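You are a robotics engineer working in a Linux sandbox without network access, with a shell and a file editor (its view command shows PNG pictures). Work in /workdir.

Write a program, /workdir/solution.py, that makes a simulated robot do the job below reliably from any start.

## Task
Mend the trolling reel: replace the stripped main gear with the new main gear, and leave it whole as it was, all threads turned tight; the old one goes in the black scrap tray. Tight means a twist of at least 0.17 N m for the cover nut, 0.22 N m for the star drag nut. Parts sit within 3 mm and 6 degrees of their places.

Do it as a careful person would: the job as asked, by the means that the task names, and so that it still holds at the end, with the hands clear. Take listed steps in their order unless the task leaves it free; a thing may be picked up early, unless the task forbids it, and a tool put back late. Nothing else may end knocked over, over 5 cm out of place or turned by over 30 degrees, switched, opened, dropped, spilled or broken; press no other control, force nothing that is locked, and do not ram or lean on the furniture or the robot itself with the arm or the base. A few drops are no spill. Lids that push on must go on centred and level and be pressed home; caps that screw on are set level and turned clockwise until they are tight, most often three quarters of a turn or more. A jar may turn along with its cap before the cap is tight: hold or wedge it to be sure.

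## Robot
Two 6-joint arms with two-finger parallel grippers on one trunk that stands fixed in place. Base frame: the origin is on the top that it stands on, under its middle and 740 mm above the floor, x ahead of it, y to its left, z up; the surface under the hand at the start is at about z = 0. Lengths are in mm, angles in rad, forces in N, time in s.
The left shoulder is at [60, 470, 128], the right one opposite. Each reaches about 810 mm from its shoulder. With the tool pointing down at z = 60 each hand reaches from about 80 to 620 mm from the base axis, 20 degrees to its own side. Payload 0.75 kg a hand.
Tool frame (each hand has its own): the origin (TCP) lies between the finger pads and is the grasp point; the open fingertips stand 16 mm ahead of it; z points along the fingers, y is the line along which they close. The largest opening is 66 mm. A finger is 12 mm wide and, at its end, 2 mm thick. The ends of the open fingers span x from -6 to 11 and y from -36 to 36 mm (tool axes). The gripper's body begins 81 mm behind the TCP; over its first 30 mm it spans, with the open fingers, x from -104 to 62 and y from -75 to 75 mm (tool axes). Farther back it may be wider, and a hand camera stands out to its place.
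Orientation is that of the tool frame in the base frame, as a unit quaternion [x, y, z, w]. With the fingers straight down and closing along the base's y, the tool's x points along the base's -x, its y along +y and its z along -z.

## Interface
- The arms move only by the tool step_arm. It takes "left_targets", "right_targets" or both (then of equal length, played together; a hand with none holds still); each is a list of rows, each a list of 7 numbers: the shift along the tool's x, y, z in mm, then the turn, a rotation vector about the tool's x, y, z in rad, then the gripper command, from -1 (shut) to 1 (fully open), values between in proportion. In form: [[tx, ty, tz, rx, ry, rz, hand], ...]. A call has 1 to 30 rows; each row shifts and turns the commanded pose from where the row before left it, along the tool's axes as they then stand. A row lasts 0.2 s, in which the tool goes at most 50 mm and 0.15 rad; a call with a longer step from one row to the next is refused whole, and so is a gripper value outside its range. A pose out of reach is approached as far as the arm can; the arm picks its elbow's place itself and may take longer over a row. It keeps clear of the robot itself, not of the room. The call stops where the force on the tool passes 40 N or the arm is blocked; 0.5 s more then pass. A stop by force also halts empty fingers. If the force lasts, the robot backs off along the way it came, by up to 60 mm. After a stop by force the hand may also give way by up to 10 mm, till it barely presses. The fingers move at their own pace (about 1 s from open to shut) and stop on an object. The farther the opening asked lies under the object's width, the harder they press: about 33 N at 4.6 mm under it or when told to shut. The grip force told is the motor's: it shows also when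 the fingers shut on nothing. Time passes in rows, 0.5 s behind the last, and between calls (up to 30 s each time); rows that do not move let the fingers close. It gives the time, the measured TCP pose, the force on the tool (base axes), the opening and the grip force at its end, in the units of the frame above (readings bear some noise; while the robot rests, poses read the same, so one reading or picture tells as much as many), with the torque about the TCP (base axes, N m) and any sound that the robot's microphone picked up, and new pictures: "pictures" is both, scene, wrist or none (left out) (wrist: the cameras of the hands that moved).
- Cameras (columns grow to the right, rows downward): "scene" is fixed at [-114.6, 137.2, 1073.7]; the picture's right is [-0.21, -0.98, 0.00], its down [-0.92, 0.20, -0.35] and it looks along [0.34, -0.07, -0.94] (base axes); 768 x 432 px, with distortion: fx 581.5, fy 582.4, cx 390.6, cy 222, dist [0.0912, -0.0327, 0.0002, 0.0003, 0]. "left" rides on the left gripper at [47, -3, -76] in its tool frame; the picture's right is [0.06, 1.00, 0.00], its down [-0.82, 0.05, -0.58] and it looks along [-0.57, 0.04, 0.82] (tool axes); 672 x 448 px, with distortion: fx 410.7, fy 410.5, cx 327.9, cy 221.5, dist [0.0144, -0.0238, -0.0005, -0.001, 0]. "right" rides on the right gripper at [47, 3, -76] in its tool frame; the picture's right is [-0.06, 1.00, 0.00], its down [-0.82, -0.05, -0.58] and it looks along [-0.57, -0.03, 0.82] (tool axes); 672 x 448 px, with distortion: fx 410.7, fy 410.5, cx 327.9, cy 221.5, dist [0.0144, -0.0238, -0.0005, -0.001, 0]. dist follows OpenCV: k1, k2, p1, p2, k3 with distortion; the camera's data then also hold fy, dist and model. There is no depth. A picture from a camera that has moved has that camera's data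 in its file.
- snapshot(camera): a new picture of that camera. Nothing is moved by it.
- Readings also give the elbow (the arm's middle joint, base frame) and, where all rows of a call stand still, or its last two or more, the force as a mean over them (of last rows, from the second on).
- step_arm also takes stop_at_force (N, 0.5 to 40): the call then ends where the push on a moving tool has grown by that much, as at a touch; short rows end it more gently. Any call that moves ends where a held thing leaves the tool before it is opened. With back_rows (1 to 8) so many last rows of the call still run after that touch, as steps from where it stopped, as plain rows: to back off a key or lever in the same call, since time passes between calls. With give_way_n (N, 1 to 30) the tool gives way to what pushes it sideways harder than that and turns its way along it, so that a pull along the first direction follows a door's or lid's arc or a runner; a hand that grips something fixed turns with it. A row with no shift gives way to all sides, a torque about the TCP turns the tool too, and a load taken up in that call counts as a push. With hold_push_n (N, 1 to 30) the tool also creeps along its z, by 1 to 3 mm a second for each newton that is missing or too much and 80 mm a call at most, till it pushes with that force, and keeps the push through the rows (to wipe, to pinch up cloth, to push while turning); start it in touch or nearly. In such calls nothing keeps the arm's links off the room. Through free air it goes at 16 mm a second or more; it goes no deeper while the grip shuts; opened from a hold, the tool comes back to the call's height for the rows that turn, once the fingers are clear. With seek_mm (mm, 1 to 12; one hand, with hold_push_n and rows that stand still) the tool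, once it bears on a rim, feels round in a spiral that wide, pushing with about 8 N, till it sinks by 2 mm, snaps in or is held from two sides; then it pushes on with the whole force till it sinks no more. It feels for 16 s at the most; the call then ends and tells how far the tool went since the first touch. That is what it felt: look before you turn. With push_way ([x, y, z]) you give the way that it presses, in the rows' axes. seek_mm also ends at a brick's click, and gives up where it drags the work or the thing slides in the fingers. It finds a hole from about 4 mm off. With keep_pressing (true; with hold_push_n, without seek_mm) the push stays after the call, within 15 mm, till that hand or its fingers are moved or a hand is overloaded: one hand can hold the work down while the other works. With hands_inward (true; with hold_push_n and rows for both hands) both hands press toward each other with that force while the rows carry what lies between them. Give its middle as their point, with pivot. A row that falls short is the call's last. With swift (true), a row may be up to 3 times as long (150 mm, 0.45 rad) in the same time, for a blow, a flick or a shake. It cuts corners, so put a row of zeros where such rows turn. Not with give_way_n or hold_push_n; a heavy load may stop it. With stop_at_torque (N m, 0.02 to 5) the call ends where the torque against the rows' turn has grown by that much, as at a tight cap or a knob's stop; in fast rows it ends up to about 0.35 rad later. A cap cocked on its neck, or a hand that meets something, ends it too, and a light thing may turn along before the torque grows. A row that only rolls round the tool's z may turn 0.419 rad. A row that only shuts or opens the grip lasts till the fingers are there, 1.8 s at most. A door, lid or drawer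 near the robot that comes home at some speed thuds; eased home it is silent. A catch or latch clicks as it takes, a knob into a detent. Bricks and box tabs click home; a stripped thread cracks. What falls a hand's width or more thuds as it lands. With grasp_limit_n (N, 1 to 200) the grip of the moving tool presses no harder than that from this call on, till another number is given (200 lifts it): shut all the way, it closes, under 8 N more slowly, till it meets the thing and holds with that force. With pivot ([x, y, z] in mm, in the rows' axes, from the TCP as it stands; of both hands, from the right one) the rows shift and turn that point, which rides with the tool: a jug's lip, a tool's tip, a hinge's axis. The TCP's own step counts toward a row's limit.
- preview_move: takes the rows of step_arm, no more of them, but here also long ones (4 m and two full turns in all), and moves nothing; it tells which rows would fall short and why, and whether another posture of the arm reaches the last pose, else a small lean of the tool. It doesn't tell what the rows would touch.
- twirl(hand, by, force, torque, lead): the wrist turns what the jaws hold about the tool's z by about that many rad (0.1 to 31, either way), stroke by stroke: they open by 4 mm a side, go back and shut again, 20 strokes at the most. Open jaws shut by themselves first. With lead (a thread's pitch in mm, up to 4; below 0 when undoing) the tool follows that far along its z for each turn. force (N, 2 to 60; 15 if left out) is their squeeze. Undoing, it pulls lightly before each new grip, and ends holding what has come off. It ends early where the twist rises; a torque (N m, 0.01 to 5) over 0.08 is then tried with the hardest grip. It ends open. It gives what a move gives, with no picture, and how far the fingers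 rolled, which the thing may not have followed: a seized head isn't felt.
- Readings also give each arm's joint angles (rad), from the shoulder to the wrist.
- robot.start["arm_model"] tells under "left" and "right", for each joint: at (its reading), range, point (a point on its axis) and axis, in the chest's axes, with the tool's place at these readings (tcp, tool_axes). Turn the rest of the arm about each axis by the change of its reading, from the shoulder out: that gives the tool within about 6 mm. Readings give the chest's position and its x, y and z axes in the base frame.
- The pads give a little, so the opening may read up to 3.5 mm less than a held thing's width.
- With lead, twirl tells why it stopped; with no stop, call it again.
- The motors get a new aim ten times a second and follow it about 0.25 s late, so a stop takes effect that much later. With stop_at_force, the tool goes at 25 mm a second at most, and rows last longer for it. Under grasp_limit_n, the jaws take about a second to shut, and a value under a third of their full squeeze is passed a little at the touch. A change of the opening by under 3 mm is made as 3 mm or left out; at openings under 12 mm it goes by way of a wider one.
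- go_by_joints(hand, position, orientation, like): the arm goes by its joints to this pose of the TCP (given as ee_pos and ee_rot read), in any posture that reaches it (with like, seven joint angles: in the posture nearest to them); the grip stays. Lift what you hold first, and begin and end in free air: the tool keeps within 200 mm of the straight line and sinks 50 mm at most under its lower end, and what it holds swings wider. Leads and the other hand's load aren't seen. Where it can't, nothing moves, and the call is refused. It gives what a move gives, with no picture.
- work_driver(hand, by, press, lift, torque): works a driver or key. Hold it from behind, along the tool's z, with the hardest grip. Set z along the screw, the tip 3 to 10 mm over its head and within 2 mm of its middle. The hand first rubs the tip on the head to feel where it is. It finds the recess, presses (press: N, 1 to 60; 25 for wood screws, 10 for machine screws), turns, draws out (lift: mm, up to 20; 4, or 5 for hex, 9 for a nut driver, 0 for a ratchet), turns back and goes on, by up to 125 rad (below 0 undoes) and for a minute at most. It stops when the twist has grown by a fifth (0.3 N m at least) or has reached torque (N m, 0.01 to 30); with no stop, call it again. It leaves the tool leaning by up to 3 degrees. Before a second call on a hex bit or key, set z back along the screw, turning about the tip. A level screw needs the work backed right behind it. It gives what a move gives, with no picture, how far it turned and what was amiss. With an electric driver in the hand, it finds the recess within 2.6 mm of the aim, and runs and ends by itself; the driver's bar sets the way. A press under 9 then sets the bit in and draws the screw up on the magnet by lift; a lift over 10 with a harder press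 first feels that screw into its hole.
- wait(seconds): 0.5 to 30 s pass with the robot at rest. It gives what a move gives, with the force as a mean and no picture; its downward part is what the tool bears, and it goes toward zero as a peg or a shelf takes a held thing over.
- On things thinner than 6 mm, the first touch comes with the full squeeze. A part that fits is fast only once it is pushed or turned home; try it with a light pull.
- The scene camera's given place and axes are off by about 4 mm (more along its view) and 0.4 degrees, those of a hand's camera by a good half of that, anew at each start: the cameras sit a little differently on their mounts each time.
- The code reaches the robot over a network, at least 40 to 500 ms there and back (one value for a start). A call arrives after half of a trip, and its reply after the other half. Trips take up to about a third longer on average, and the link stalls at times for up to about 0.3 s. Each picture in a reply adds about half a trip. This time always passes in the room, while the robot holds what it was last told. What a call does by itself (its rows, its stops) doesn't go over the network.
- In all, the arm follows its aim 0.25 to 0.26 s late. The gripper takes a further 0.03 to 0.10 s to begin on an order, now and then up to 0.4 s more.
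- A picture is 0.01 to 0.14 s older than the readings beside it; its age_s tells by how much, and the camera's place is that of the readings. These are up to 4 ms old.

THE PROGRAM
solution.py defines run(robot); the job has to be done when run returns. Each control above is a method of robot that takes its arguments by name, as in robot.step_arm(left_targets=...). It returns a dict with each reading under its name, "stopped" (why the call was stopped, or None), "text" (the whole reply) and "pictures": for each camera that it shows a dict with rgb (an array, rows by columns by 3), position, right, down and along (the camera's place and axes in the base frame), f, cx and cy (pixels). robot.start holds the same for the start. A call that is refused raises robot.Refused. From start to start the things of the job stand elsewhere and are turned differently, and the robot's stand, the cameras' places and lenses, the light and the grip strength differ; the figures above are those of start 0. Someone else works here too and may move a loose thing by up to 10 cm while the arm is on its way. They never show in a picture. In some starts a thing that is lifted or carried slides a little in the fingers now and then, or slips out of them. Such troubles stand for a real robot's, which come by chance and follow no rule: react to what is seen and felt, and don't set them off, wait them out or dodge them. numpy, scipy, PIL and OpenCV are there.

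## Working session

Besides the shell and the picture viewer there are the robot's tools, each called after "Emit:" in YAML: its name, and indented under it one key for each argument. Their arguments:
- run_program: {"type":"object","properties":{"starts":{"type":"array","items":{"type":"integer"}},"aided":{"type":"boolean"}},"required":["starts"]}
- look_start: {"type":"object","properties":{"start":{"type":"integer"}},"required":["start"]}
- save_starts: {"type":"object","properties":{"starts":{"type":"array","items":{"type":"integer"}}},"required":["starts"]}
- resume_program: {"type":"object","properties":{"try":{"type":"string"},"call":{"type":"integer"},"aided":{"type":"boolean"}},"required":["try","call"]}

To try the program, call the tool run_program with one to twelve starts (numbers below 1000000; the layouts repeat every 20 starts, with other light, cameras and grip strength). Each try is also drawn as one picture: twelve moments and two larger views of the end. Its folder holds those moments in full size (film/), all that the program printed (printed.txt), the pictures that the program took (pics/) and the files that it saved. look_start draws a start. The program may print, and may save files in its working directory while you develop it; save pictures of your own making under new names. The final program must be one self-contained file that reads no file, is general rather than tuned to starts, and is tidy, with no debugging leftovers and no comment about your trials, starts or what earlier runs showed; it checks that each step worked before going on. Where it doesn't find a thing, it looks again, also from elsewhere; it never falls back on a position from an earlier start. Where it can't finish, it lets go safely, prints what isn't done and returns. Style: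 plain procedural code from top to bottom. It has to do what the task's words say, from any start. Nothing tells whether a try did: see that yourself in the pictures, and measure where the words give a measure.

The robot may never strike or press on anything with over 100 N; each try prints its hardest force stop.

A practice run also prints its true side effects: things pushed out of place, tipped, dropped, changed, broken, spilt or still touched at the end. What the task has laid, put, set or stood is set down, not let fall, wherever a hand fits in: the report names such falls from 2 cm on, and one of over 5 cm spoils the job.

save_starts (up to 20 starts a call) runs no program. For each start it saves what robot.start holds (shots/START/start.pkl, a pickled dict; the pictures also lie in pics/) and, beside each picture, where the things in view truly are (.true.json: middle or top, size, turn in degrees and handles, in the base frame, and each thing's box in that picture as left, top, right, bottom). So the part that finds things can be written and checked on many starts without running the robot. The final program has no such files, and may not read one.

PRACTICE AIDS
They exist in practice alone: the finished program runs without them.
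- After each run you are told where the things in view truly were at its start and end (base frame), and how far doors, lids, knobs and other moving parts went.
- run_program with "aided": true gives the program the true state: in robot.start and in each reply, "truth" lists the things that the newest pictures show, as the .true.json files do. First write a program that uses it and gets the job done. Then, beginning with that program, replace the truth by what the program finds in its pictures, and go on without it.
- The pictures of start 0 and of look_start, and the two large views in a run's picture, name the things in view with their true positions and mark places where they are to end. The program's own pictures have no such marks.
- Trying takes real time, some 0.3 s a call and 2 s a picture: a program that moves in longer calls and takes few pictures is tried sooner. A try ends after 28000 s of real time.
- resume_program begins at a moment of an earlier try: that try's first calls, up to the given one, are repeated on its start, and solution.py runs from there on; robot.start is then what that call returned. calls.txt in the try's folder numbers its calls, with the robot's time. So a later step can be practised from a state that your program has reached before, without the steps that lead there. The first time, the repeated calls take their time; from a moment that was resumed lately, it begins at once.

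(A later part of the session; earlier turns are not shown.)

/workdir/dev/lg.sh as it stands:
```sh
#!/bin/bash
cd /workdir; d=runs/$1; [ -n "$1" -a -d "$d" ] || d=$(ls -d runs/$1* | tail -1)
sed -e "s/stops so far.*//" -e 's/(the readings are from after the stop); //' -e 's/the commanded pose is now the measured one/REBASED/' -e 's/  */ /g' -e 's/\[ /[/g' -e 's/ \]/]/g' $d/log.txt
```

Emit:
run_program:
  starts: [143,144,145,146,147,148]
  aided: true

```text
start 143: the program ran to its end; ended at 2644 s after 1702 calls; force stops 5, the hardest at 52 N; side effects: none; picture: runs/044_start143/film.png
truly, at the start (base frame, mm): trolling reel middle [166.0, 41.0, 96.0], turned -98.0 degrees; new main gear middle [143.0, 267.0, 13.0], turned -99.0 degrees; side cover middle [165.0, 39.0, 117.0], turned -98.0 degrees; spacer sleeve middle [162.0, 11.0, 150.0], turned -98.0 degrees; reel crank middle [162.0, 11.0, 187.0], turned -98.0 degrees; cover nut middle [167.0, 51.0, 142.0], turned -98.0 degrees; star drag nut middle [162.0, 11.0, 164.0], turned -98.0 degrees; crank cap middle [162.0, 11.0, 189.0], turned -98.0 degrees; black scrap tray top [172.0, -240.0, 4.0], turned -96.0 degrees; gear change leaflet middle [462.0, -72.0, 133.0], turned -95.0 degrees; black scrap tray middle [172.0, -240.0, 15.0], turned -96.0 degrees; white spares tray middle [143.0, 267.0, 8.0], turned -99.0 degrees
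truly, at the end (base frame, mm): trolling reel middle [165.0, 35.0, 96.0], turned -97.0 degrees; new main gear middle [162.0, 6.0, 105.0], turned -108.0 degrees; side cover middle [165.0, 34.0, 117.0], turned -97.0 degrees; spacer sleeve middle [161.0, 6.0, 150.0], turned -99.0 degrees; reel crank middle [161.0, 6.0, 187.0], turned -97.0 degrees; cover nut middle [166.0, 45.0, 143.0], turned -105.0 degrees; star drag nut middle [161.0, 5.0, 164.0], turned 10.0 degrees; crank cap middle [161.0, 5.0, 189.0], turned -73.0 degrees; stripped main gear middle [169.0, -239.0, 13.0], turned -114.0 degrees; black scrap tray top [168.0, -238.0, 4.0], turned -98.0 degrees; decoy motor middle [480.0, 390.0, 27.0], turned 102.0 degrees; white spares tray middle [151.0, 251.0, 8.0], turned -98.0 degrees; black scrap tray middle [168.0, -238.0, 15.0], turned -98.0 degrees
Mishap: the star drag nut has slipped from the fingers.
Mishap: the cover nut has slipped from the fingers.
Mishap: the cover nut has slipped from the fingers.
Mishap: the drag drum has slipped from the fingers.
Mishap: the stripped gear has slipped from the fingers.
Mishap: the stripped gear has slipped from the fingers.
Mishap: the left hand was stopped on its way.
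Mishap: the left hand was stopped on its way.
Mishap: the left hand was stopped on its way.
Mishap: the left hand was stopped on its way.
Mishap: the left hand was stopped on its way.
Mishap: the cover nut has slipped from the fingers.
Mishap: the fingers have missed the cover nut.
Mishap: the cover nut is not where it was.
Mishap: the crank cap has slipped from the fingers.
The reel is mended.

start 144: the program ran to its end; ended at 2049 s after 1435 calls; force stops 0; side effects: none; picture: runs/044_start144/film.png
truly, at the start (base frame, mm): trolling reel middle [197.0, 25.0, 96.0], turned -94.0 degrees; new main gear middle [186.0, 311.0, 13.0], turned -106.0 degrees; side cover middle [197.0, 23.0, 117.0], turned -94.0 degrees; spacer sleeve middle [195.0, -5.0, 150.0], turned -94.0 degrees; reel crank middle [195.0, -5.0, 187.0], turned -94.0 degrees; cover nut middle [198.0, 35.0, 142.0], turned -94.0 degrees; star drag nut middle [195.0, -5.0, 164.0], turned -94.0 degrees; crank cap middle [195.0, -5.0, 189.0], turned -94.0 degrees; black scrap tray top [176.0, -176.0, 4.0], turned -85.0 degrees; black scrap tray middle [176.0, -176.0, 15.0], turned -85.0 degrees; gear change leaflet middle [521.0, -45.0, 133.0], turned -94.0 degrees; white spares tray middle [186.0, 311.0, 8.0], turned -106.0 degrees
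truly, at the end (base frame, mm): trolling reel middle [197.0, 26.0, 96.0], turned -94.0 degrees; new main gear middle [195.0, -4.0, 105.0], turned -91.0 degrees; side cover middle [197.0, 25.0, 117.0], turned -94.0 degrees; spacer sleeve middle [196.0, -4.0, 150.0], turned -77.0 degrees; reel crank middle [195.0, -4.0, 187.0], turned -94.0 degrees; cover nut middle [198.0, 36.0, 143.0], turned 128.0 degrees; star drag nut middle [195.0, -4.0, 164.0], turned 70.0 degrees; crank cap middle [195.0, -4.0, 189.0], turned 106.0 degrees; stripped main gear middle [172.0, -176.0, 13.0], turned -111.0 degrees; black scrap tray top [172.0, -174.0, 4.0], turned -84.0 degrees; white spares tray middle [186.0, 311.0, 8.0], turned -106.0 degrees; decoy motor middle [530.0, 440.0, 27.0], turned 102.0 degrees; black scrap tray middle [172.0, -174.0, 15.0], turned -84.0 degrees
Mishap: the crank cap has slipped from the fingers.
Mishap: the spacer sleeve has slipped from the fingers.
Mishap: the star drag nut has slipped from the fingers.
Mishap: the crank has slipped from the fingers.
Mishap: the crank is not where it was.
The reel is mended.

start 145: the program ran to its end; ended at 2131 s after 1327 calls; force stops 0; side effects: none; picture: runs/044_start145/film.png
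truly, at the start (base frame, mm): trolling reel middle [161.0, -65.0, 96.0], turned -100.0 degrees; new main gear middle [217.0, 237.0, 13.0], turned -110.0 degrees; side cover middle [160.0, -67.0, 117.0], turned -100.0 degrees; reel crank middle [155.0, -94.0, 187.0], turned -100.0 degrees; cover nut middle [162.0, -55.0, 142.0], turned -100.0 degrees; star drag nut middle [155.0, -94.0, 164.0], turned -100.0 degrees; crank cap middle [155.0, -94.0, 189.0], turned -100.0 degrees; black scrap tray top [189.0, -280.0, 4.0], turned -86.0 degrees; black scrap tray middle [189.0, -280.0, 15.0], turned -86.0 degrees; decoy motor middle [530.0, 340.0, 27.0], turned 102.0 degrees; white spares tray middle [217.0, 237.0, 8.0], turned -110.0 degrees; gear change leaflet middle [505.0, -95.0, 133.0], turned -91.0 degrees
truly, at the end (base frame, mm): trolling reel middle [160.0, -67.0, 96.0], turned -101.0 degrees; new main gear middle [154.0, -96.0, 105.0], turned -104.0 degrees; side cover middle [160.0, -70.0, 117.0], turned -101.0 degrees; reel crank middle [154.0, -96.0, 187.0], turned -101.0 degrees; cover nut middle [162.0, -57.0, 143.0], turned -163.0 degrees; star drag nut middle [154.0, -97.0, 164.0], turned -55.0 degrees; crank cap middle [154.0, -97.0, 189.0], turned -44.0 degrees; stripped main gear middle [188.0, -281.0, 13.0], turned -123.0 degrees; black scrap tray top [189.0, -279.0, 4.0], turned -86.0 degrees; black scrap tray middle [189.0, -279.0, 15.0], turned -86.0 degrees; white spares tray middle [217.0, 237.0, 8.0], turned -110.0 degrees; decoy motor middle [530.0, 340.0, 27.0], turned 102.0 degrees
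Mishap: the crank cap has slipped from the fingers.
Mishap: the star drag nut has slipped from the fingers.
Mishap: the spacer sleeve has slipped from the fingers.
Mishap: the stripped gear has slipped from the fingers.
Mishap: the crank has slipped from the fingers.
The reel is mended.

start 146: the program ran to its end; ended at 1764 s after 1304 calls; force stops 0; side effects: none; picture: runs/044_start146/film.png
truly, at the start (base frame, mm): trolling reel middle [171.0, 22.0, 96.0], turned -102.0 degrees; new main gear middle [145.0, 278.0, 13.0], turned -69.0 degrees; side cover middle [171.0, 20.0, 117.0], turned -102.0 degrees; reel crank middle [165.0, -8.0, 187.0], turned -102.0 degrees; cover nut middle [173.0, 31.0, 142.0], turned -102.0 degrees; star drag nut middle [165.0, -8.0, 164.0], turned -102.0 degrees; crank cap middle [165.0, -8.0, 189.0], turned -102.0 degrees; black scrap tray top [167.0, -231.0, 4.0], turned -93.0 degrees; gear change leaflet middle [447.0, -93.0, 133.0], turned -95.0 degrees; black scrap tray middle [167.0, -231.0, 15.0], turned -93.0 degrees; decoy motor middle [480.0, 390.0, 27.0], turned 102.0 degrees; white spares tray middle [145.0, 278.0, 8.0], turned -69.0 degrees
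truly, at the end (base frame, mm): trolling reel middle [171.0, 22.0, 96.0], turned -102.0 degrees; new main gear middle [165.0, -8.0, 105.0], turned -100.0 degrees; side cover middle [171.0, 20.0, 117.0], turned -102.0 degrees; reel crank middle [165.0, -7.0, 187.0], turned -102.0 degrees; cover nut middle [173.0, 31.0, 143.0], turned 97.0 degrees; star drag nut middle [165.0, -8.0, 164.0], turned -12.0 degrees; crank cap middle [165.0, -8.0, 189.0], turned -103.0 degrees; stripped main gear middle [168.0, -231.0, 13.0], turned -115.0 degrees; black scrap tray top [167.0, -231.0, 4.0], turned -93.0 degrees; decoy motor middle [480.0, 390.0, 27.0], turned 102.0 degrees; white spares tray middle [145.0, 278.0, 8.0], turned -69.0 degrees; black scrap tray middle [167.0, -231.0, 15.0], turned -93.0 degrees
Mishap: the crank cap has slipped from the fingers.
Mishap: the drag drum has slipped from the fingers.
Mishap: the stripped gear has slipped from the fingers.
Mishap: the crank has slipped from the fingers.
The reel is mended.

start 147: the program ran to its end; ended at 1782 s after 1230 calls; force stops 0; side effects: none; picture: runs/044_start147/film.png
truly, at the start (base frame, mm): trolling reel middle [174.0, 7.0, 96.0], turned -75.0 degrees; new main gear middle [141.0, 279.0, 13.0], turned -59.0 degrees; side cover middle [175.0, 5.0, 117.0], turned -75.0 degrees; reel crank middle [182.0, -22.0, 187.0], turned -75.0 degrees; cover nut middle [171.0, 17.0, 142.0], turned -75.0 degrees; star drag nut middle [182.0, -22.0, 164.0], turned -75.0 degrees; crank cap middle [182.0, -22.0, 189.0], turned -75.0 degrees; black scrap tray top [143.0, -233.0, 4.0], turned -89.0 degrees; gear change leaflet middle [468.0, -102.0, 133.0], turned -93.0 degrees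; black scrap tray middle [143.0, -233.0, 15.0], turned -89.0 degrees; decoy motor middle [480.0, 390.0, 27.0], turned 102.0 degrees; white spares tray middle [141.0, 279.0, 8.0], turned -59.0 degrees
truly, at the end (base frame, mm): trolling reel middle [174.0, 9.0, 96.0], turned -75.0 degrees; new main gear middle [183.0, -20.0, 105.0], turned -49.0 degrees; side cover middle [176.0, 7.0, 117.0], turned -75.0 degrees; reel crank middle [183.0, -19.0, 187.0], turned -75.0 degrees; cover nut middle [172.0, 19.0, 142.0], turned 158.0 degrees; star drag nut middle [182.0, -20.0, 164.0], turned 130.0 degrees; crank cap middle [182.0, -20.0, 189.0], turned -79.0 degrees; stripped main gear middle [142.0, -238.0, 13.0], turned -111.0 degrees; black scrap tray top [143.0, -233.0, 4.0], turned -89.0 degrees; decoy motor middle [480.0, 390.0, 27.0], turned 102.0 degrees; white spares tray middle [141.0, 279.0, 8.0], turned -59.0 degrees; black scrap tray middle [143.0, -233.0, 15.0], turned -89.0 degrees
Mishap: the new gear has slipped from the fingers.
Mishap: the cover nut has slipped from the fingers.
The reel is mended.

start 148: the program ran to its end; ended at 1227 s after 467 calls; force stops 0; side effects: troll cap on the floor; picture: runs/044_start148/film.png
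truly, at the start (base frame, mm): trolling reel middle [191.0, -63.0, 96.0], turned -98.0 degrees; new main gear middle [195.0, 238.0, 13.0], turned -94.0 degrees; side cover middle [191.0, -65.0, 117.0], turned -98.0 degrees; spacer sleeve middle [187.0, -93.0, 150.0], turned -98.0 degrees; reel crank middle [187.0, -93.0, 187.0], turned -98.0 degrees; cover nut middle [192.0, -53.0, 142.0], turned -98.0 degrees; star drag nut middle [187.0, -93.0, 164.0], turned -98.0 degrees; crank cap middle [187.0, -93.0, 189.0], turned -98.0 degrees; black scrap tray top [185.0, -270.0, 4.0], turned -90.0 degrees; black scrap tray middle [185.0, -270.0, 15.0], turned -90.0 degrees; decoy motor middle [530.0, 340.0, 27.0], turned 102.0 degrees; white spares tray middle [195.0, 238.0, 8.0], turned -94.0 degrees
truly, at the end (base frame, mm): trolling reel middle [190.0, -66.0, 96.0], turned -98.0 degrees; new main gear middle [195.0, 238.0, 13.0], turned -94.0 degrees; side cover middle [189.0, -68.0, 117.0], turned -98.0 degrees; spacer sleeve middle [185.0, -96.0, 150.0], turned -98.0 degrees; reel crank middle [185.0, -96.0, 187.0], turned -98.0 degrees; cover nut middle [191.0, -56.0, 142.0], turned -98.0 degrees; star drag nut middle [185.0, -96.0, 164.0], turned -98.0 degrees; black scrap tray top [185.0, -270.0, 4.0], turned -90.0 degrees; black scrap tray middle [185.0, -270.0, 15.0], turned -90.0 degrees; decoy motor middle [530.0, 340.0, 27.0], turned 102.0 degrees; white spares tray middle [195.0, 238.0, 8.0], turned -94.0 degrees
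Mishap: the crank cap has slipped from the fingers.
Mishap: the crank cap is nowhere to be seen.
Mishap: the crank cap is nowhere to be seen.
Mishap: the crank cap is nowhere to be seen.
Mishap: the crank cap is nowhere to be seen.
Mishap: the crank cap is nowhere to be seen.
Mishap: the crank cap is nowhere to be seen.
Not done: take off the crank cap; take off the crank; take off the star drag nut; take off the spacer sleeve; take off the cover nut; take off the side cover; take off the drag drum; put the stripped gear in the scrap tray; fit the new gear; fit the drag drum; fit the side cover; fit the cover nut; fit the spacer sleeve; fit the star drag nut; fit the crank; fit the crank cap.
```

```bash
cd /workdir/dev; ./lg.sh 044_start143 | grep -E "SABOT|TROUBLE|LOCATED|GRIP left|STOP|BEARS" | cut -c1-250; echo; ./lg.sh 044_start148 | grep -E "SABOT|TROUBLE|LOCATED|STOP|BEARS|HEARD" | cut -c1-200 | head
```

```text
[18] LOCATED tray [167.7 -242.63 -1.8] [-0. -0. 1.] truth ([172.0, -240.0, 15.0], -96.0, 0)
[161] SABOTAGE star [179.0, -71.6, 225.9]
[161] STOP pad [173.8 -78.5 210.8] z [-0.3 -0.6] lag [-16. 89.1 18.5 1.7 -0.5 33.2] w 52.2 F [1.4 8.5 3.3] [-0.15 0.04 0.03] roll 1.4
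[161] TROUBLE the star drag nut has slipped from the fingers [177.55 -78.84 228.45]
[184] LOCATED star [268.54 -134.24 -1.18] [-0. 0.01 1.] truth ([274.0, -131.0, 6.0], -71.0, 0)
[414] SABOTAGE nut [291.4, -365.0, 162.1]
[414] STOP pad [282.1 -366.9 145.4] z [-0.1 -0.] lag [-78.2 229.1 87.1 1.9 -0. -0.2] w 38.4 F [4.9 1.7 1.6] [-0.11 0.19 -0.04] roll 0.68 heard: thud
[414] TROUBLE the cover nut has slipped from the fingers [285.68 -367.85 163.13]
[436] LOCATED nut [273.31 -320.56 -2.06] [0.01 -0.06 1.] truth ([277.0, -322.0, 13.0], -32.0, 0)
[450] STOP pad [270.6 -325.4 103.5] z [4.2 14.1] lag [7.5 3.6 -61.4 0.6 -1.8 -0.1] w 0.0 F [-2.7 -1. -1.3] [0. -0.14 -0.05] roll -1.07 stopped in row 4 (right hand): the held thing left the tool; REBASED
[450] TROUBLE the cover nut has slipped from the fingers [269.83 -326.21 121.57]
[471] LOCATED nut [265.76 -353.74 6.12] [-0.49 0.81 0.32] truth ([264.0, -344.0, 11.0], -129.0, 74)
[582] SABOTAGE drum [158.5, 19.8, 208.2]
[582] STOP pad [-1. 0.1 193.6] z [0.5 -0.3] lag [1. 1.7 -39.2 3.9 -0.8 -0.1] w 52.5 F [-2.9 -11. -4.] [0.15 -0.04 0.01] roll -0.07
[582] TROUBLE the drag drum has slipped from the fingers [158.45 15.36 211.]
[605] LOCATED drum [157.37 10.57 114.91] [-0. -0.01 1.] truth ([161.0, 11.0, 119.0], -98.0, 0)
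[650] STOP pad [1.1 0.3 118.8] z [-0.1 0.1] lag [0.4 1.8 0. 1.8 -0.2 0.2] w 9.6 F [0. -6.8 0.1] [0.25 0.11 -0.04] roll -0.07 stopped in row 5 (right hand): the held thing left the tool; REBASED
[650] TROUBLE the stripped gear has slipped from the fingers [158.74 13.41 136.34]
[674] LOCATED old [157.87 10.89 93.48] [0.01 0. 1.] truth ([162.0, 11.0, 105.0], -97.0, 0)
[686] SABOTAGE old [158.2, 18.4, 132.2]
[686] STOP pad [0.8 -0.3 117.4] z [0.4 0.1] lag [0.1 2.3 0.4 1.9 -0.3 -0.] w 41.1 F [-0.3 1.8 -3.9] [0.15 -0.1 0.01] roll -0.07
[686] TROUBLE the stripped gear has slipped from the fingers [158.24 14.25 134.64]
[708] LOCATED old [157.15 10.39 97.04] [0.03 -0.01 1.] truth ([162.0, 11.0, 105.0], -97.0, 0)
[760] LOCATED new [149.7 264.48 0.63] [0.02 0.01 1.] truth ([143.0, 267.0, 13.0], -99.0, 0)
[760] GRIP left new True lean -0.0 42.0
[765] STOP pad [150.7 258. 20.3] z [0.4 -0.6] lag [-2.7 1.9 12.8 0.3 0.4 -0.6] w 42.0 F [-1.7 0.4 5.3] [-0.01 -0.21 0.] roll -0.04 
[765] TROUBLE the left hand was stopped on its way [299.14 -469.66 296.89]
[784] GRIP left new True lean -0.0 42.0
[789] STOP pad [152. 255.1 20.4] z [0.6 -0.7] lag [-1.2 3. 12.4 0.5 0.5 -0.2] w 42.0 F [-0.9 0.7 3.5] [-0.04 -0.14 0.03] roll 0.21 
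[789] TROUBLE the left hand was stopped on its way [298.67 -469.45 296.64]
[807] GRIP left new True lean -0.0 42.0
[812] STOP pad [151.7 251.2 20.3] z [0.5 -1.3] lag [-2. 3.6 12.3 1. 0.4 -0.9] w 42.0 F [-1.9 0. 2.4] [-0.1 -0.23 0.] roll -0.3 
[812] TROUBLE the left hand was stopped on its way [298.97 -469.75 296.4]
[831] GRIP left new True lean -0.0 42.0
[836] STOP pad [153.6 248.1 20.5] z [0.2 -1.2] lag [-2.9 3.6 12.6 0.9 0.2 -0.5] w 42.0 F [-0.9 0.4 3.5] [-0.09 -0.31 0.] roll -0.55 
[836] TROUBLE the left hand was stopped on its way [299.27 -470.63 296.3]
[854] GRIP left new True lean -0.0 42.0
[859] STOP pad [157.3 243.2 20.5] z [0.5 -1.] lag [-1.2 3.9 12.9 0.7 0.5 -0.8] w 42.0 F [0. -1.2 3.] [0.01 -0.2 -0.01] roll -0.05 
[859] TROUBLE the left hand was stopped on its way [299.78 -469.16 295.2]
[878] GRIP left new True lean -0.0 42.0
[883] BEARS pad [158.3 240.6 20.4] z [0.5 -0.9] lag [-0.9 2. -8.6 0.7 0.3 -0.5] w 42.3 F [-4. 7.4 40.1] [0.92 -0.29 0.21] roll 0.21 
[1077] SABOTAGE nut [246.7, -216.2, 206.5]
[1077] STOP pad [245.6 -222.4 191.1] z [-0.5 -0.6] lag [106.6 -330.7 -100. 2.7 -2.6 -120.1] w 38.7 F [-0.8 -2.3 -0.4] [-0.04 0.13 0.02] roll -0.91 heard: thud 
[1077] TROUBLE the cover nut has slipped from the fingers [244.78 -218.69 208.76]
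[1098] LOCATED nut [241.79 -309.3 25.18] [0.01 0.01 -1.] truth ([245.0, -309.0, 13.0], 104.0, 180)
[1146] TROUBLE the fingers have missed the cover nut [409.12 -516.66 22.8]
[1167] TROUBLE the cover nut is not where it was [414.08 -486.69 73.11]
[1191] LOCATED nut [410.1 -533.35 8.85] [0.05 0.96 0.27] truth ([414.0, -520.0, 11.0], 154.0, 74)
[1399] STOP pad [-40.8 -0.4 146.1] z [0.1 -0.] lag [-4.9 -0.2 14.8 0.8 -3.4 86.8] w 22.5 F [-1.7 -11.6 -1.2] [0.37 0.02 -0.21] roll 0.52 
[1556] STOP pad [0.7 -1.3 163.3] z [0.2 0.4] lag [2. -4.8 11.9 0.7 -3.5 91.] w 41.1 F [-2.6 -6.4 -3.3] [0.18 -0.02 0.02] roll -0.98 
[1631] SABOTAGE cap [311.0, -452.0, 123.5]
[1631] STOP pad [304.6 -452.4 108.8] z [-0.7 0.1] lag [-60.4 -97.4 -35.1 -0.3 -2.3 -29.6] w 33.6 F [-3.6 0.6 -2.4] [0.01 -0.17 -0.01] roll -0.08 
[1631] TROUBLE the crank cap has slipped from the fingers [308.49 -451.91 126.42]
[1653] LOCATED cap [257.51 -622.22 0.91] [0.03 -0. 1.] truth ([260.0, -621.0, 9.0], 166.0, 0)

[19] LOCATED tray [174.51 -270.47 -2.21] [-0. 0. 1.] truth ([185.0, -270.0, 15.0], -90.0, 0)
[31] HEARD heard: pop
[34] SABOTAGE cap [202.8, -209.3, 248.6]
[34] HEARD heard: thud, thud
[34] STOP pad [190.2 -218. 231.8] z [-0.5 0.5] lag [-21.4 130.4 -1.9 -3.5 -2.9 83.3] w 33.5 F [2.1 5.1 2.3] [0.03 -0.06 0.02] roll 1.08 heard: thud, thud
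[34] TROUBLE the crank cap has slipped from the fingers [194.1 -218.24 249.5]
[35] HEARD heard: thud
[36] HEARD heard: thud
[114] TROUBLE the crank cap is nowhere to be seen [296.97 -469.35 300.25]
[181] TROUBLE the crank cap is nowhere to be seen [300.06 -468.49 295.85]
```

```bash
cd /workdir/dev; for s in 144 145 146 147; do echo == $s; ./lg.sh 044_start$s | grep -E "SABOT|TROUBLE|LOCATED|BEARS|TIGHT" | cut -c1-170; done
```

```text
== 144
[22] LOCATED tray [171.53 -176.91 -1.48] [-0. 0. 1.] truth ([176.0, -176.0, 15.0], -85.0, 0)
[36] SABOTAGE cap [207.9, -159.9, 249.0]
[36] TROUBLE the crank cap has slipped from the fingers [205.08 -166.9 252.61]
[55] LOCATED cap [126.4 -155.99 1.03] [0.01 -0. 1.] truth ([131.0, -157.0, 13.0], 26.0, 0)
[229] SABOTAGE sleeve [214.5, -116.1, 224.5]
[229] TROUBLE the spacer sleeve has slipped from the fingers [212.8 -121.51 228.96]
[251] LOCATED sleeve [166.81 -119.9 9.25] [0.29 -0.96 -0.02] truth ([173.0, -130.0, 13.0], 12.0, 90)
[616] LOCATED new [187.57 311.85 0.84] [-0. -0.02 1.] truth ([186.0, 311.0, 13.0], -106.0, 0)
[979] TIGHT nut [0.32] 5.94
[1035] BEARS pad [255.5 -624.8 1.9] z [-0.1 0.] lag [-0.6 -0.5 -0.9 0.1 -0. -0.4] w 65.8 F [0. 1.1 14.4] [0.47 -0.04 0.1] roll -0.04
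[1042] SABOTAGE star [362.5, -386.9, 149.2]
[1042] TROUBLE the star drag nut has slipped from the fingers [356.39 -388.08 152.68]
[1063] LOCATED star [348.84 -404.46 -0.29] [-0.01 -0.01 1.] truth ([353.0, -405.0, 6.0], -114.0, 0)
[1174] TIGHT star [0.46] 6.07
[1189] SABOTAGE crank [197.2, -25.6, 217.9]
[1189] TROUBLE the crank has slipped from the fingers [196.16 -31.19 222.26]
[1245] LOCATED crank [219.22 -119.96 37.84] [0.02 -0. -1.] truth ([223.0, -119.0, 22.0], -165.0, 180)
[1281] TROUBLE the crank is not where it was [410.92 -532.33 49.9]
[1303] LOCATED crank [412.83 -577.38 11.92] [0.75 0.66 -0.03] truth ([431.0, -566.0, 11.0], -47.0, 93)
== 145
[19] LOCATED tray [185.39 -281.32 -1.83] [-0. 0. 1.] truth ([189.0, -280.0, 15.0], -86.0, 0)
[32] SABOTAGE cap [182.7, -238.2, 252.2]
[32] TROUBLE the crank cap has slipped from the fingers [183.99 -245.24 252.48]
[52] LOCATED cap [180.03 -238.36 2.59] [-0.01 0.02 1.] truth ([183.0, -239.0, 13.0], 166.0, 0)
[203] SABOTAGE star [278.1, -608.8, 87.6]
[203] TROUBLE the star drag nut has slipped from the fingers [272.03 -609.52 88.15]
[225] LOCATED star [256.69 -608.38 -1.53] [0.01 -0.01 1.] truth ([264.0, -604.0, 6.0], 89.0, 0)
[263] SABOTAGE sleeve [149.9, -86.6, 229.3]
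[263] TROUBLE the spacer sleeve has slipped from the fingers [153.85 -92.22 229.06]
[287] LOCATED sleeve [152.9 -95.91 141.62] [-0.02 -0. 1.] truth ([155.0, -95.0, 150.0], -102.0, 0)
[591] SABOTAGE old [149.2, -88.0, 175.9]
[591] TROUBLE the stripped gear has slipped from the fingers [152.94 -94.46 175.7]
[614] LOCATED old [152.45 -94.73 94.88] [0.02 -0.03 1.] truth ([155.0, -96.0, 105.0], -100.0, 0)
[666] LOCATED new [223.11 237.53 0.98] [-0.02 -0.04 1.] truth ([217.0, 237.0, 13.0], -110.0, 0)
[1044] TIGHT nut [0.28] 5.94
[1198] TIGHT star [0.46] 6.08
[1215] TROUBLE the crank has slipped from the fingers [241.69 -348.84 159.14]
[1237] LOCATED crank [243.83 -387.54 -0.97] [0. -0.01 1.] truth ([248.0, -386.0, 18.0], -154.0, 0)
== 146
[20] LOCATED tray [166.59 -233.13 -1.4] [-0. 0. 1.] truth ([167.0, -231.0, 15.0], -93.0, 0)
[31] SABOTAGE cap [163.8, -6.4, 239.0]
[31] TROUBLE the crank cap has slipped from the fingers [166.85 -8.93 240.11]
[53] LOCATED cap [167.27 -11.33 181.32] [0. 0.01 1.] truth ([165.0, -8.0, 190.0], -101.0, 0)
[477] SABOTAGE drum [163.2, -6.0, 221.9]
[477] TROUBLE the drag drum has slipped from the fingers [166. -8. 222.79]
[499] LOCATED drum [165.2 -10.46 114.01] [0.03 -0.05 1.] truth ([165.0, -8.0, 119.0], -102.0, 0)
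[548] SABOTAGE old [165.8, -4.1, 231.4]
[548] TROUBLE the stripped gear has slipped from the fingers [168.52 -5.24 231.96]
[570] LOCATED old [164.88 -8.76 96.33] [0.03 -0.03 1.] truth ([164.0, -8.0, 105.0], -102.0, 0)
[621] LOCATED new [151.39 274.96 2.06] [0. -0.01 1.] truth ([145.0, 278.0, 13.0], -69.0, 0)
[1004] TIGHT nut [0.28] 6.02
[1167] TIGHT star [0.48] 6.11
[1183] SABOTAGE crank [243.9, -301.6, 151.8]
[1183] TROUBLE the crank has slipped from the fingers [247.56 -303.41 154.1]
[1204] LOCATED crank [261. -362.83 -0.8] [0. -0.01 1.] truth ([260.0, -362.0, 18.0], -152.0, 0)
== 147
[20] LOCATED tray [142.22 -234.02 -2.32] [-0. 0. 1.] truth ([143.0, -233.0, 15.0], -89.0, 0)
[511] LOCATED new [130.2 281.82 -0.12] [0.02 -0. 1.] truth ([141.0, 279.0, 13.0], -59.0, 0)
[526] SABOTAGE new [293.8, -18.2, 93.6]
[526] TROUBLE the new gear has slipped from the fingers [298.09 -467.83 299.55]
[549] LOCATED new [295.92 3.7 -2.29] [-0.01 0.02 1.] truth ([298.0, 1.0, 9.0], -79.0, 0)
[706] SABOTAGE nut [273.0, -336.5, 176.8]
[706] TROUBLE the cover nut has slipped from the fingers [273.43 -333.11 178.]
[730] LOCATED nut [281.43 -364.43 5.78] [0.62 -0.73 0.29] truth ([287.0, -375.0, 11.0], 39.0, 74)
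[949] TIGHT nut [0.32] 6.1
[1135] TIGHT star [0.46] 6.92
```

```bash
cd /workdir/dev; export OMP_NUM_THREADS=1; ./lg.sh 044_start143 | awk -F'[][]' '$2>=735 && $2<=790 || $2>=876 && $2<=892' | grep -v -E "surprise" | cut -c1-190; ls ../runs/044_start143 | grep -E "cam_(7[5-9]|88)" | tr '\n' ' '
```

```text
[735] lower pad [165.2 -240. 14.6] z [-0. -0.7] lag [-0.1 0.4 0.4 0.3 0. 0.2] w 25.2 F [-0.1 0.4 0.5] [-0.2 0.08 0.02] roll -0.0
[736] lower pad [165.6 -239.5 12.9] z [-0. -0.5] lag [-0.5 0. -0.4 0.2 0.1 0.2] w 25.2 F [-1.8 -0.2 6.9] [-0.17 -0.05 0.02] roll -0.0
[737] lower pad [165.9 -239.1 12.8] z [0.1 -0.5] lag [-0.7 -0.4 -2.8 0.1 0.2 0.2] w 25.2 F [-2.3 -4.1 21.4] [-0.37 0.16 0.02] roll -0.0
[737] set old 0.9
[741] part old 0.86 [-0.46 0.04 -1. 0. -0. 0.37] [165.39 -239.55 2.73]
[742] part tray 0.86 [0.2 0.25 0.78 0. 0. -0.8] [165.47 -238.33 -0.34]
[742] == checkpoint scrap old call 742 cpu 77
[745] search new 0.07 [242. -619. 26.] 86; 0.07 [82. 265. 26.] 90; 0.07 [269. -615. 0.] 0; cpu 79
[748] slack [-27.87 -4.17]
[749] see None 0 0.3 [-6.96 -0.79 2.11 -1.75 -1.54 -0.23]
[749] see None 24 0.79 [-11.31 -1.62 -16.13 -0.91 2.26 -0.5]
[751] see None 0 0.81 [4.85 1.86 -0.86 -0.57 -0.56 0.06]
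[753] see None 0 0.8 [0.44 2.69 0.83 0.02 -0.23 0.56]
[755] see None 0 0.79 [-4.9 -2.53 0.68 0.41 0.11 -0.25]
[755] errors [0.01 -0.54 -1.75 0.16 0.37 2.64] [0.94 0.47 -1.26] [164.56 15.64 -0.46]
[758] search new 0.21 [146. 265. 1.] 3; 0.10 [148. 265. 27.] 96; 0.09 [150. 267. 27.] 97; cpu 84
[760] search new 0.50 [150. 264. 1.] 1; 0.43 [151. 264. 17.] 178; 0.15 [144. 269. 26.] 87; cpu 85
[760] LOCATED new [149.7 264.48 0.63] [0.02 0.01 1.] truth ([143.0, 267.0, 13.0], -99.0, 0)
[760] GRIP left new True lean -0.0 42.0
[762] part new 0.75 [-1.17 -3.71 -0.34 0. 0. 0.13] [148.53 260.77 0.29]
[763] settle 0 [-0.48 -1.07 -0.65 0.06 0.26 -0.1]
[764] part new 0.77 [0.71 -1.04 -0.06 0. 0. -0.01] [149.25 259.73 0.23]
[765] STOP pad [150.7 258. 20.3] z [0.4 -0.6] lag [-2.7 1.9 12.8 0.3 0.4 -0.6] w 42.0 F [-1.7 0.4 5.3] [-0.01 -0.21 0.] roll -0.04 
[765] TROUBLE the left hand was stopped on its way [299.14 -469.66 296.89]
[778] see None 0 0.81 [-0.45 -0.06 -1.5 0.02 0.13 0.1]
[781] tray 0.86 [-1.1 1.33 -2.51 0. 0. 0.73] [164.38 -237. -2.85] ([169.0, -238.0, 15.0], -97.0, 0)
[784] GRIP left new True lean -0.0 42.0
[786] part new 0.75 [1.04 -1.16 -0.27 0. 0. 0.06] [150.29 258.57 -0.03]
[787] settle 0 [0.68 -0.83 -1.7 -0.09 -0.02 0.21]
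[788] part new 0.74 [0.45 -1.31 0.06 0. 0. -0.06] [150.74 257.25 0.03]
[789] STOP pad [152. 255.1 20.4] z [0.6 -0.7] lag [-1.2 3. 12.4 0.5 0.5 -0.2] w 42.0 F [-0.9 0.7 3.5] [-0.04 -0.14 0.03] roll 0.21 
[789] TROUBLE the left hand was stopped on its way [298.67 -469.45 296.64]
[878] GRIP left new True lean -0.0 42.0
[880] part new 0.74 [2.06 -2.85 -0.45 0. 0. -0.11] [157.21 243.68 0.63]
[881] settle 0 [0.84 0.27 -0.82 0.16 -0.27 0.37]
[882] part new 0.76 [0.12 -1.16 0.27 0. 0. 0.09] [157.33 242.53 0.9]
[883] BEARS pad [158.3 240.6 20.4] z [0.5 -0.9] lag [-0.9 2. -8.6 0.7 0.3 -0.5] w 42.3 F [-4. 7.4 40.1] [0.92 -0.29 0.21] roll 0.21 
[885] grip new pad [159.2 240.6 20.9] z [0.6 -1.1] lag [0.6 -2. 3.4 -0.7 -0.2 0.3] w 25.2 F [1.2 -2.1 0.3] [-0.12 -0.18 -0.04] roll 0.2 
cam_751.pkl cam_753.pkl cam_755.pkl cam_758.pkl cam_760.pkl cam_762.pkl cam_764.pkl cam_778.pkl cam_786.pkl cam_788.pkl cam_880.pkl cam_882.pkl 
```

```bash
cd /workdir/dev; export OMP_NUM_THREADS=1; python3 vw.py 044_start143:{745,760,762,764,788,882} -o -c 3 -s 0.8; grep -a -h "grip new" ../runs/0[34]*/log.txt | awk '$6>100' | cut -c1-140 | head -30
```

```text
[709] grip new pad [130.5 281.9  14.9] z [-0.1 -0. ] lag [ 0.3 -0.7 -1.4 -0.2 -0.1  0.2] w 25.2 F [-0.2  1.3  6.9] [-0.06  0.23  0.01] roll 
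[648] grip new pad [191.4 241.8  14.1] z [0.2 0. ] lag [-0.8 -0.9  1.  -0.3 -0.1 -0. ] w 25.1 F [ 1.  -1.1  4.2] [ 0.07  0.02 -0.05] roll 0.
[636] grip new pad [164.6 272.   15.1] z [-0.2  0.1] lag [ 0.1 -0.2  0.1 -0.3 -0.1 -0.2] w 25.1 F [-0.7  1.   5.4] [-0.04  0.03 -0.01] roll 
[508] grip new pad [251.2 169.2  13.5] z [-0.2  0.2] lag [-1.7 -1.3 -0.3 -0.5  0.4  0.1] w 25.2 F [-1.2  0.9  6.7] [0.22 0.06 0.07] roll -0.
[483] grip new pad [220.6 193.3  12.4] z [ 0.3 -0.1] lag [-2.2 -0.7  0.3 -0.3  0.9  0.3] w 25.5 F [-0.6  0.6  1.3] [-0.22 -0.1   0.01] roll 
[554] grip new pad [186.5 310.7  13.2] z [0.1 0.1] lag [-0.  -0.9  0.3  0.  -0.1 -0. ] w 25.0 F [-0.4  2.2  7.2] [-0.16  0.03  0.  ] roll -0
[733] grip new pad [150.1 273.6  14.1] z [0.1 0.2] lag [ 0.6 -0.8  0.5 -0.3 -0.1 -0. ] w 25.0 F [ 0.9 -1.7  7.9] [ 0.27 -0.04  0.01] roll 0.
[563] grip new pad [207.6 267.4  13.2] z [ 0.3 -0.5] lag [ 2.6 -3.2  5.  -0.7 -0.6  0.1] w 25.0 F [-0.9 -1.1 -0.2] [ 0.15  0.06 -0.03] roll 
[510] grip new pad [198.  190.8  11. ] z [0.1 0.1] lag [-1.6 -2.8 -0.4 -0.7  0.4 -0.1] w 25.2 F [-0.5  2.1  3.4] [ 0.    0.12 -0.01] roll 0.
[537] grip new pad [161.8 290.   13.2] z [ 0.3 -0. ] lag [ 1.8 -1.6  1.7 -0.3  0.   0.1] w 25.3 F [ 0.5 -1.3 -0.1] [ 0.05  0.01 -0.04] roll 
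[540] grip new pad [260.4 215.   12.9] z [ 0.2 -0.2] lag [ 4.5 -4.1  7.4 -1.  -0.8 -0.1] w 25.1 F [0.4 0.  0.5] [0.17 0.12 0.02] roll -0.03
[570] grip new pad [261.8 219.5  12.4] z [-0.  -0.2] lag [ 0.6 -1.2  1.6 -0.2 -0.4 -0. ] w 25.3 F [-0.2 -1.   3.8] [ 0.17 -0.08 -0.02] roll 
[750] grip new pad [132.7 281.3  10.9] z [-0. -0.] lag [-0.1 -0.5  0.5 -0.3  0.  -0.3] w 25.1 F [ 0.4 -2.9  8.2] [0.28 0.22 0.04] roll 0.06 
[697] grip new pad [190.8 242.7  10.8] z [-0.3 -0.1] lag [ 0.7 -1.6  1.  -0.2 -0.2  0.2] w 25.2 F [-1.8  1.9  3.3] [-0.23 -0.21  0.02] roll 
[983] grip new pad [ 386.4 -492.5    8.3] z [ 19.8 -20.8] lag [ 1.9  1.8  3.8  0.1 -0.8  0.2] w 54.9 F [ 0.8  0.1 -0.2] [-0.11 -0.03 -0.02] 
[1117] grip new pad [ 403.9 -468.8    9. ] z [ 23.  -17.2] lag [ 4.6  1.3  4.2 -0.  -0.9 -0.1] w 55.2 F [-3.2 -1.   0.5] [-0.04  0.03 -0.01]
[1282] grip new pad [ 421.3 -479.     9.7] z [ 22.3 -23.8] lag [ 3.5  2.4  5.5  0.1 -0.7  0.3] w 54.6 F [-1.7 -0.9 -0.2] [ 0.07 -0.01  0.04]
[665] grip new pad [165.4 270.6  13.7] z [0.1 0.3] lag [-2.  -0.9 -1.6 -0.4 -0.  -0.1] w 25.1 F [ 0.9 -0.8  6.3] [-0.08  0.15 -0.03] roll -0
[696] grip new pad [160.6 270.3  12.7] z [ 0.1 -0.2] lag [-0.6  0.8 -0.6 -0.1 -0.1  0.1] w 25.1 F [ 0.3  0.8 11.5] [0.18 0.21 0.  ] roll -0.
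[774] grip new pad [170.3 232.9  11.6] z [-0.3  0.1] lag [ 0.6 -0.7  0.5 -0.2 -0.2  0.2] w 24.8 F [ 0.8 -1.2 11.1] [ 0.4   0.01 -0.03] roll 
[597] grip new pad [198.7 192.6  10.6] z [ 0.1 -0.1] lag [ 1.6  0.   1.5 -0.3 -0.2  0. ] w 25.2 F [-0.8  0.   6.4] [ 0.23 -0.13 -0.01] roll 
[763] grip new pad [162.5 289.7  13. ] z [-0.1  0. ] lag [-1.5 -0.6 -0.  -0.3 -0.  -0.2] w 25.4 F [ 0.5 -2.3  9.1] [ 0.32 -0.06 -0.03] roll 
[605] grip new pad [259.3 216.9  13.5] z [-0.1 -0. ] lag [ 0.3  0.1  2.  -0.3 -0.4  0.1] w 25.0 F [ 1.5 -4.2  5.7] [0.34 0.   0.  ] roll -0.
[771] grip new pad [251.7 225.2  13.6] z [ 0.1 -0.2] lag [ 0.3 -3.3  0.4 -0.6 -0.4 -0.2] w 25.2 F [-2.2  2.3  4.2] [ 0.18 -0.1   0.06] roll 
[837] grip new pad [ 419.7 -478.7    8.9] z [0. 0.] lag [ 0.2 -1.3  2.2 -0.2 -0.3 -0.1] w 25.2 F [ 0.3 -1.   6.5] [0.17 0.26 0.04] roll 0.01
[635] grip new pad [213.9 232.9  12.5] z [ 0.2 -0.3] lag [ 0.1 -0.6  0.7 -0.1 -0.1  0.1] w 25.6 F [ 0.7 -0.9  6.5] [0.14 0.16 0.01] roll -0.
[749] grip new pad [155.4 270.4  13.7] z [ 0.1 -0.3] lag [-0.3 -1.4  0.6 -0.1  0.2 -0.1] w 25.0 F [ 0.  -0.1  5.3] [-0.05  0.14 -0.01] roll 
[637] grip new pad [220.3 204.5  14.8] z [-0.2  0.1] lag [-0.  -0.3  1.  -0.4 -0.3  0. ] w 24.8 F [-0.8  1.9  2.4] [-0.25 -0.03 -0.02] roll 
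[680] grip new pad [252.7 170.3  14.1] z [0.  0.1] lag [ 3.8 -4.4  8.2 -1.3 -0.7 -0. ] w 25.0 F [0.3 0.6 0.5] [-0.09  0.01  0.08] roll -0.03
[614] grip new pad [217.6 194.8  12.2] z [ 0.2 -0.1] lag [-0.1 -1.9  1.4 -0.6 -0.1  0.2] w 25.4 F [1.1 0.1 7. ] [0.05 0.35 0.01] roll 0.01
```

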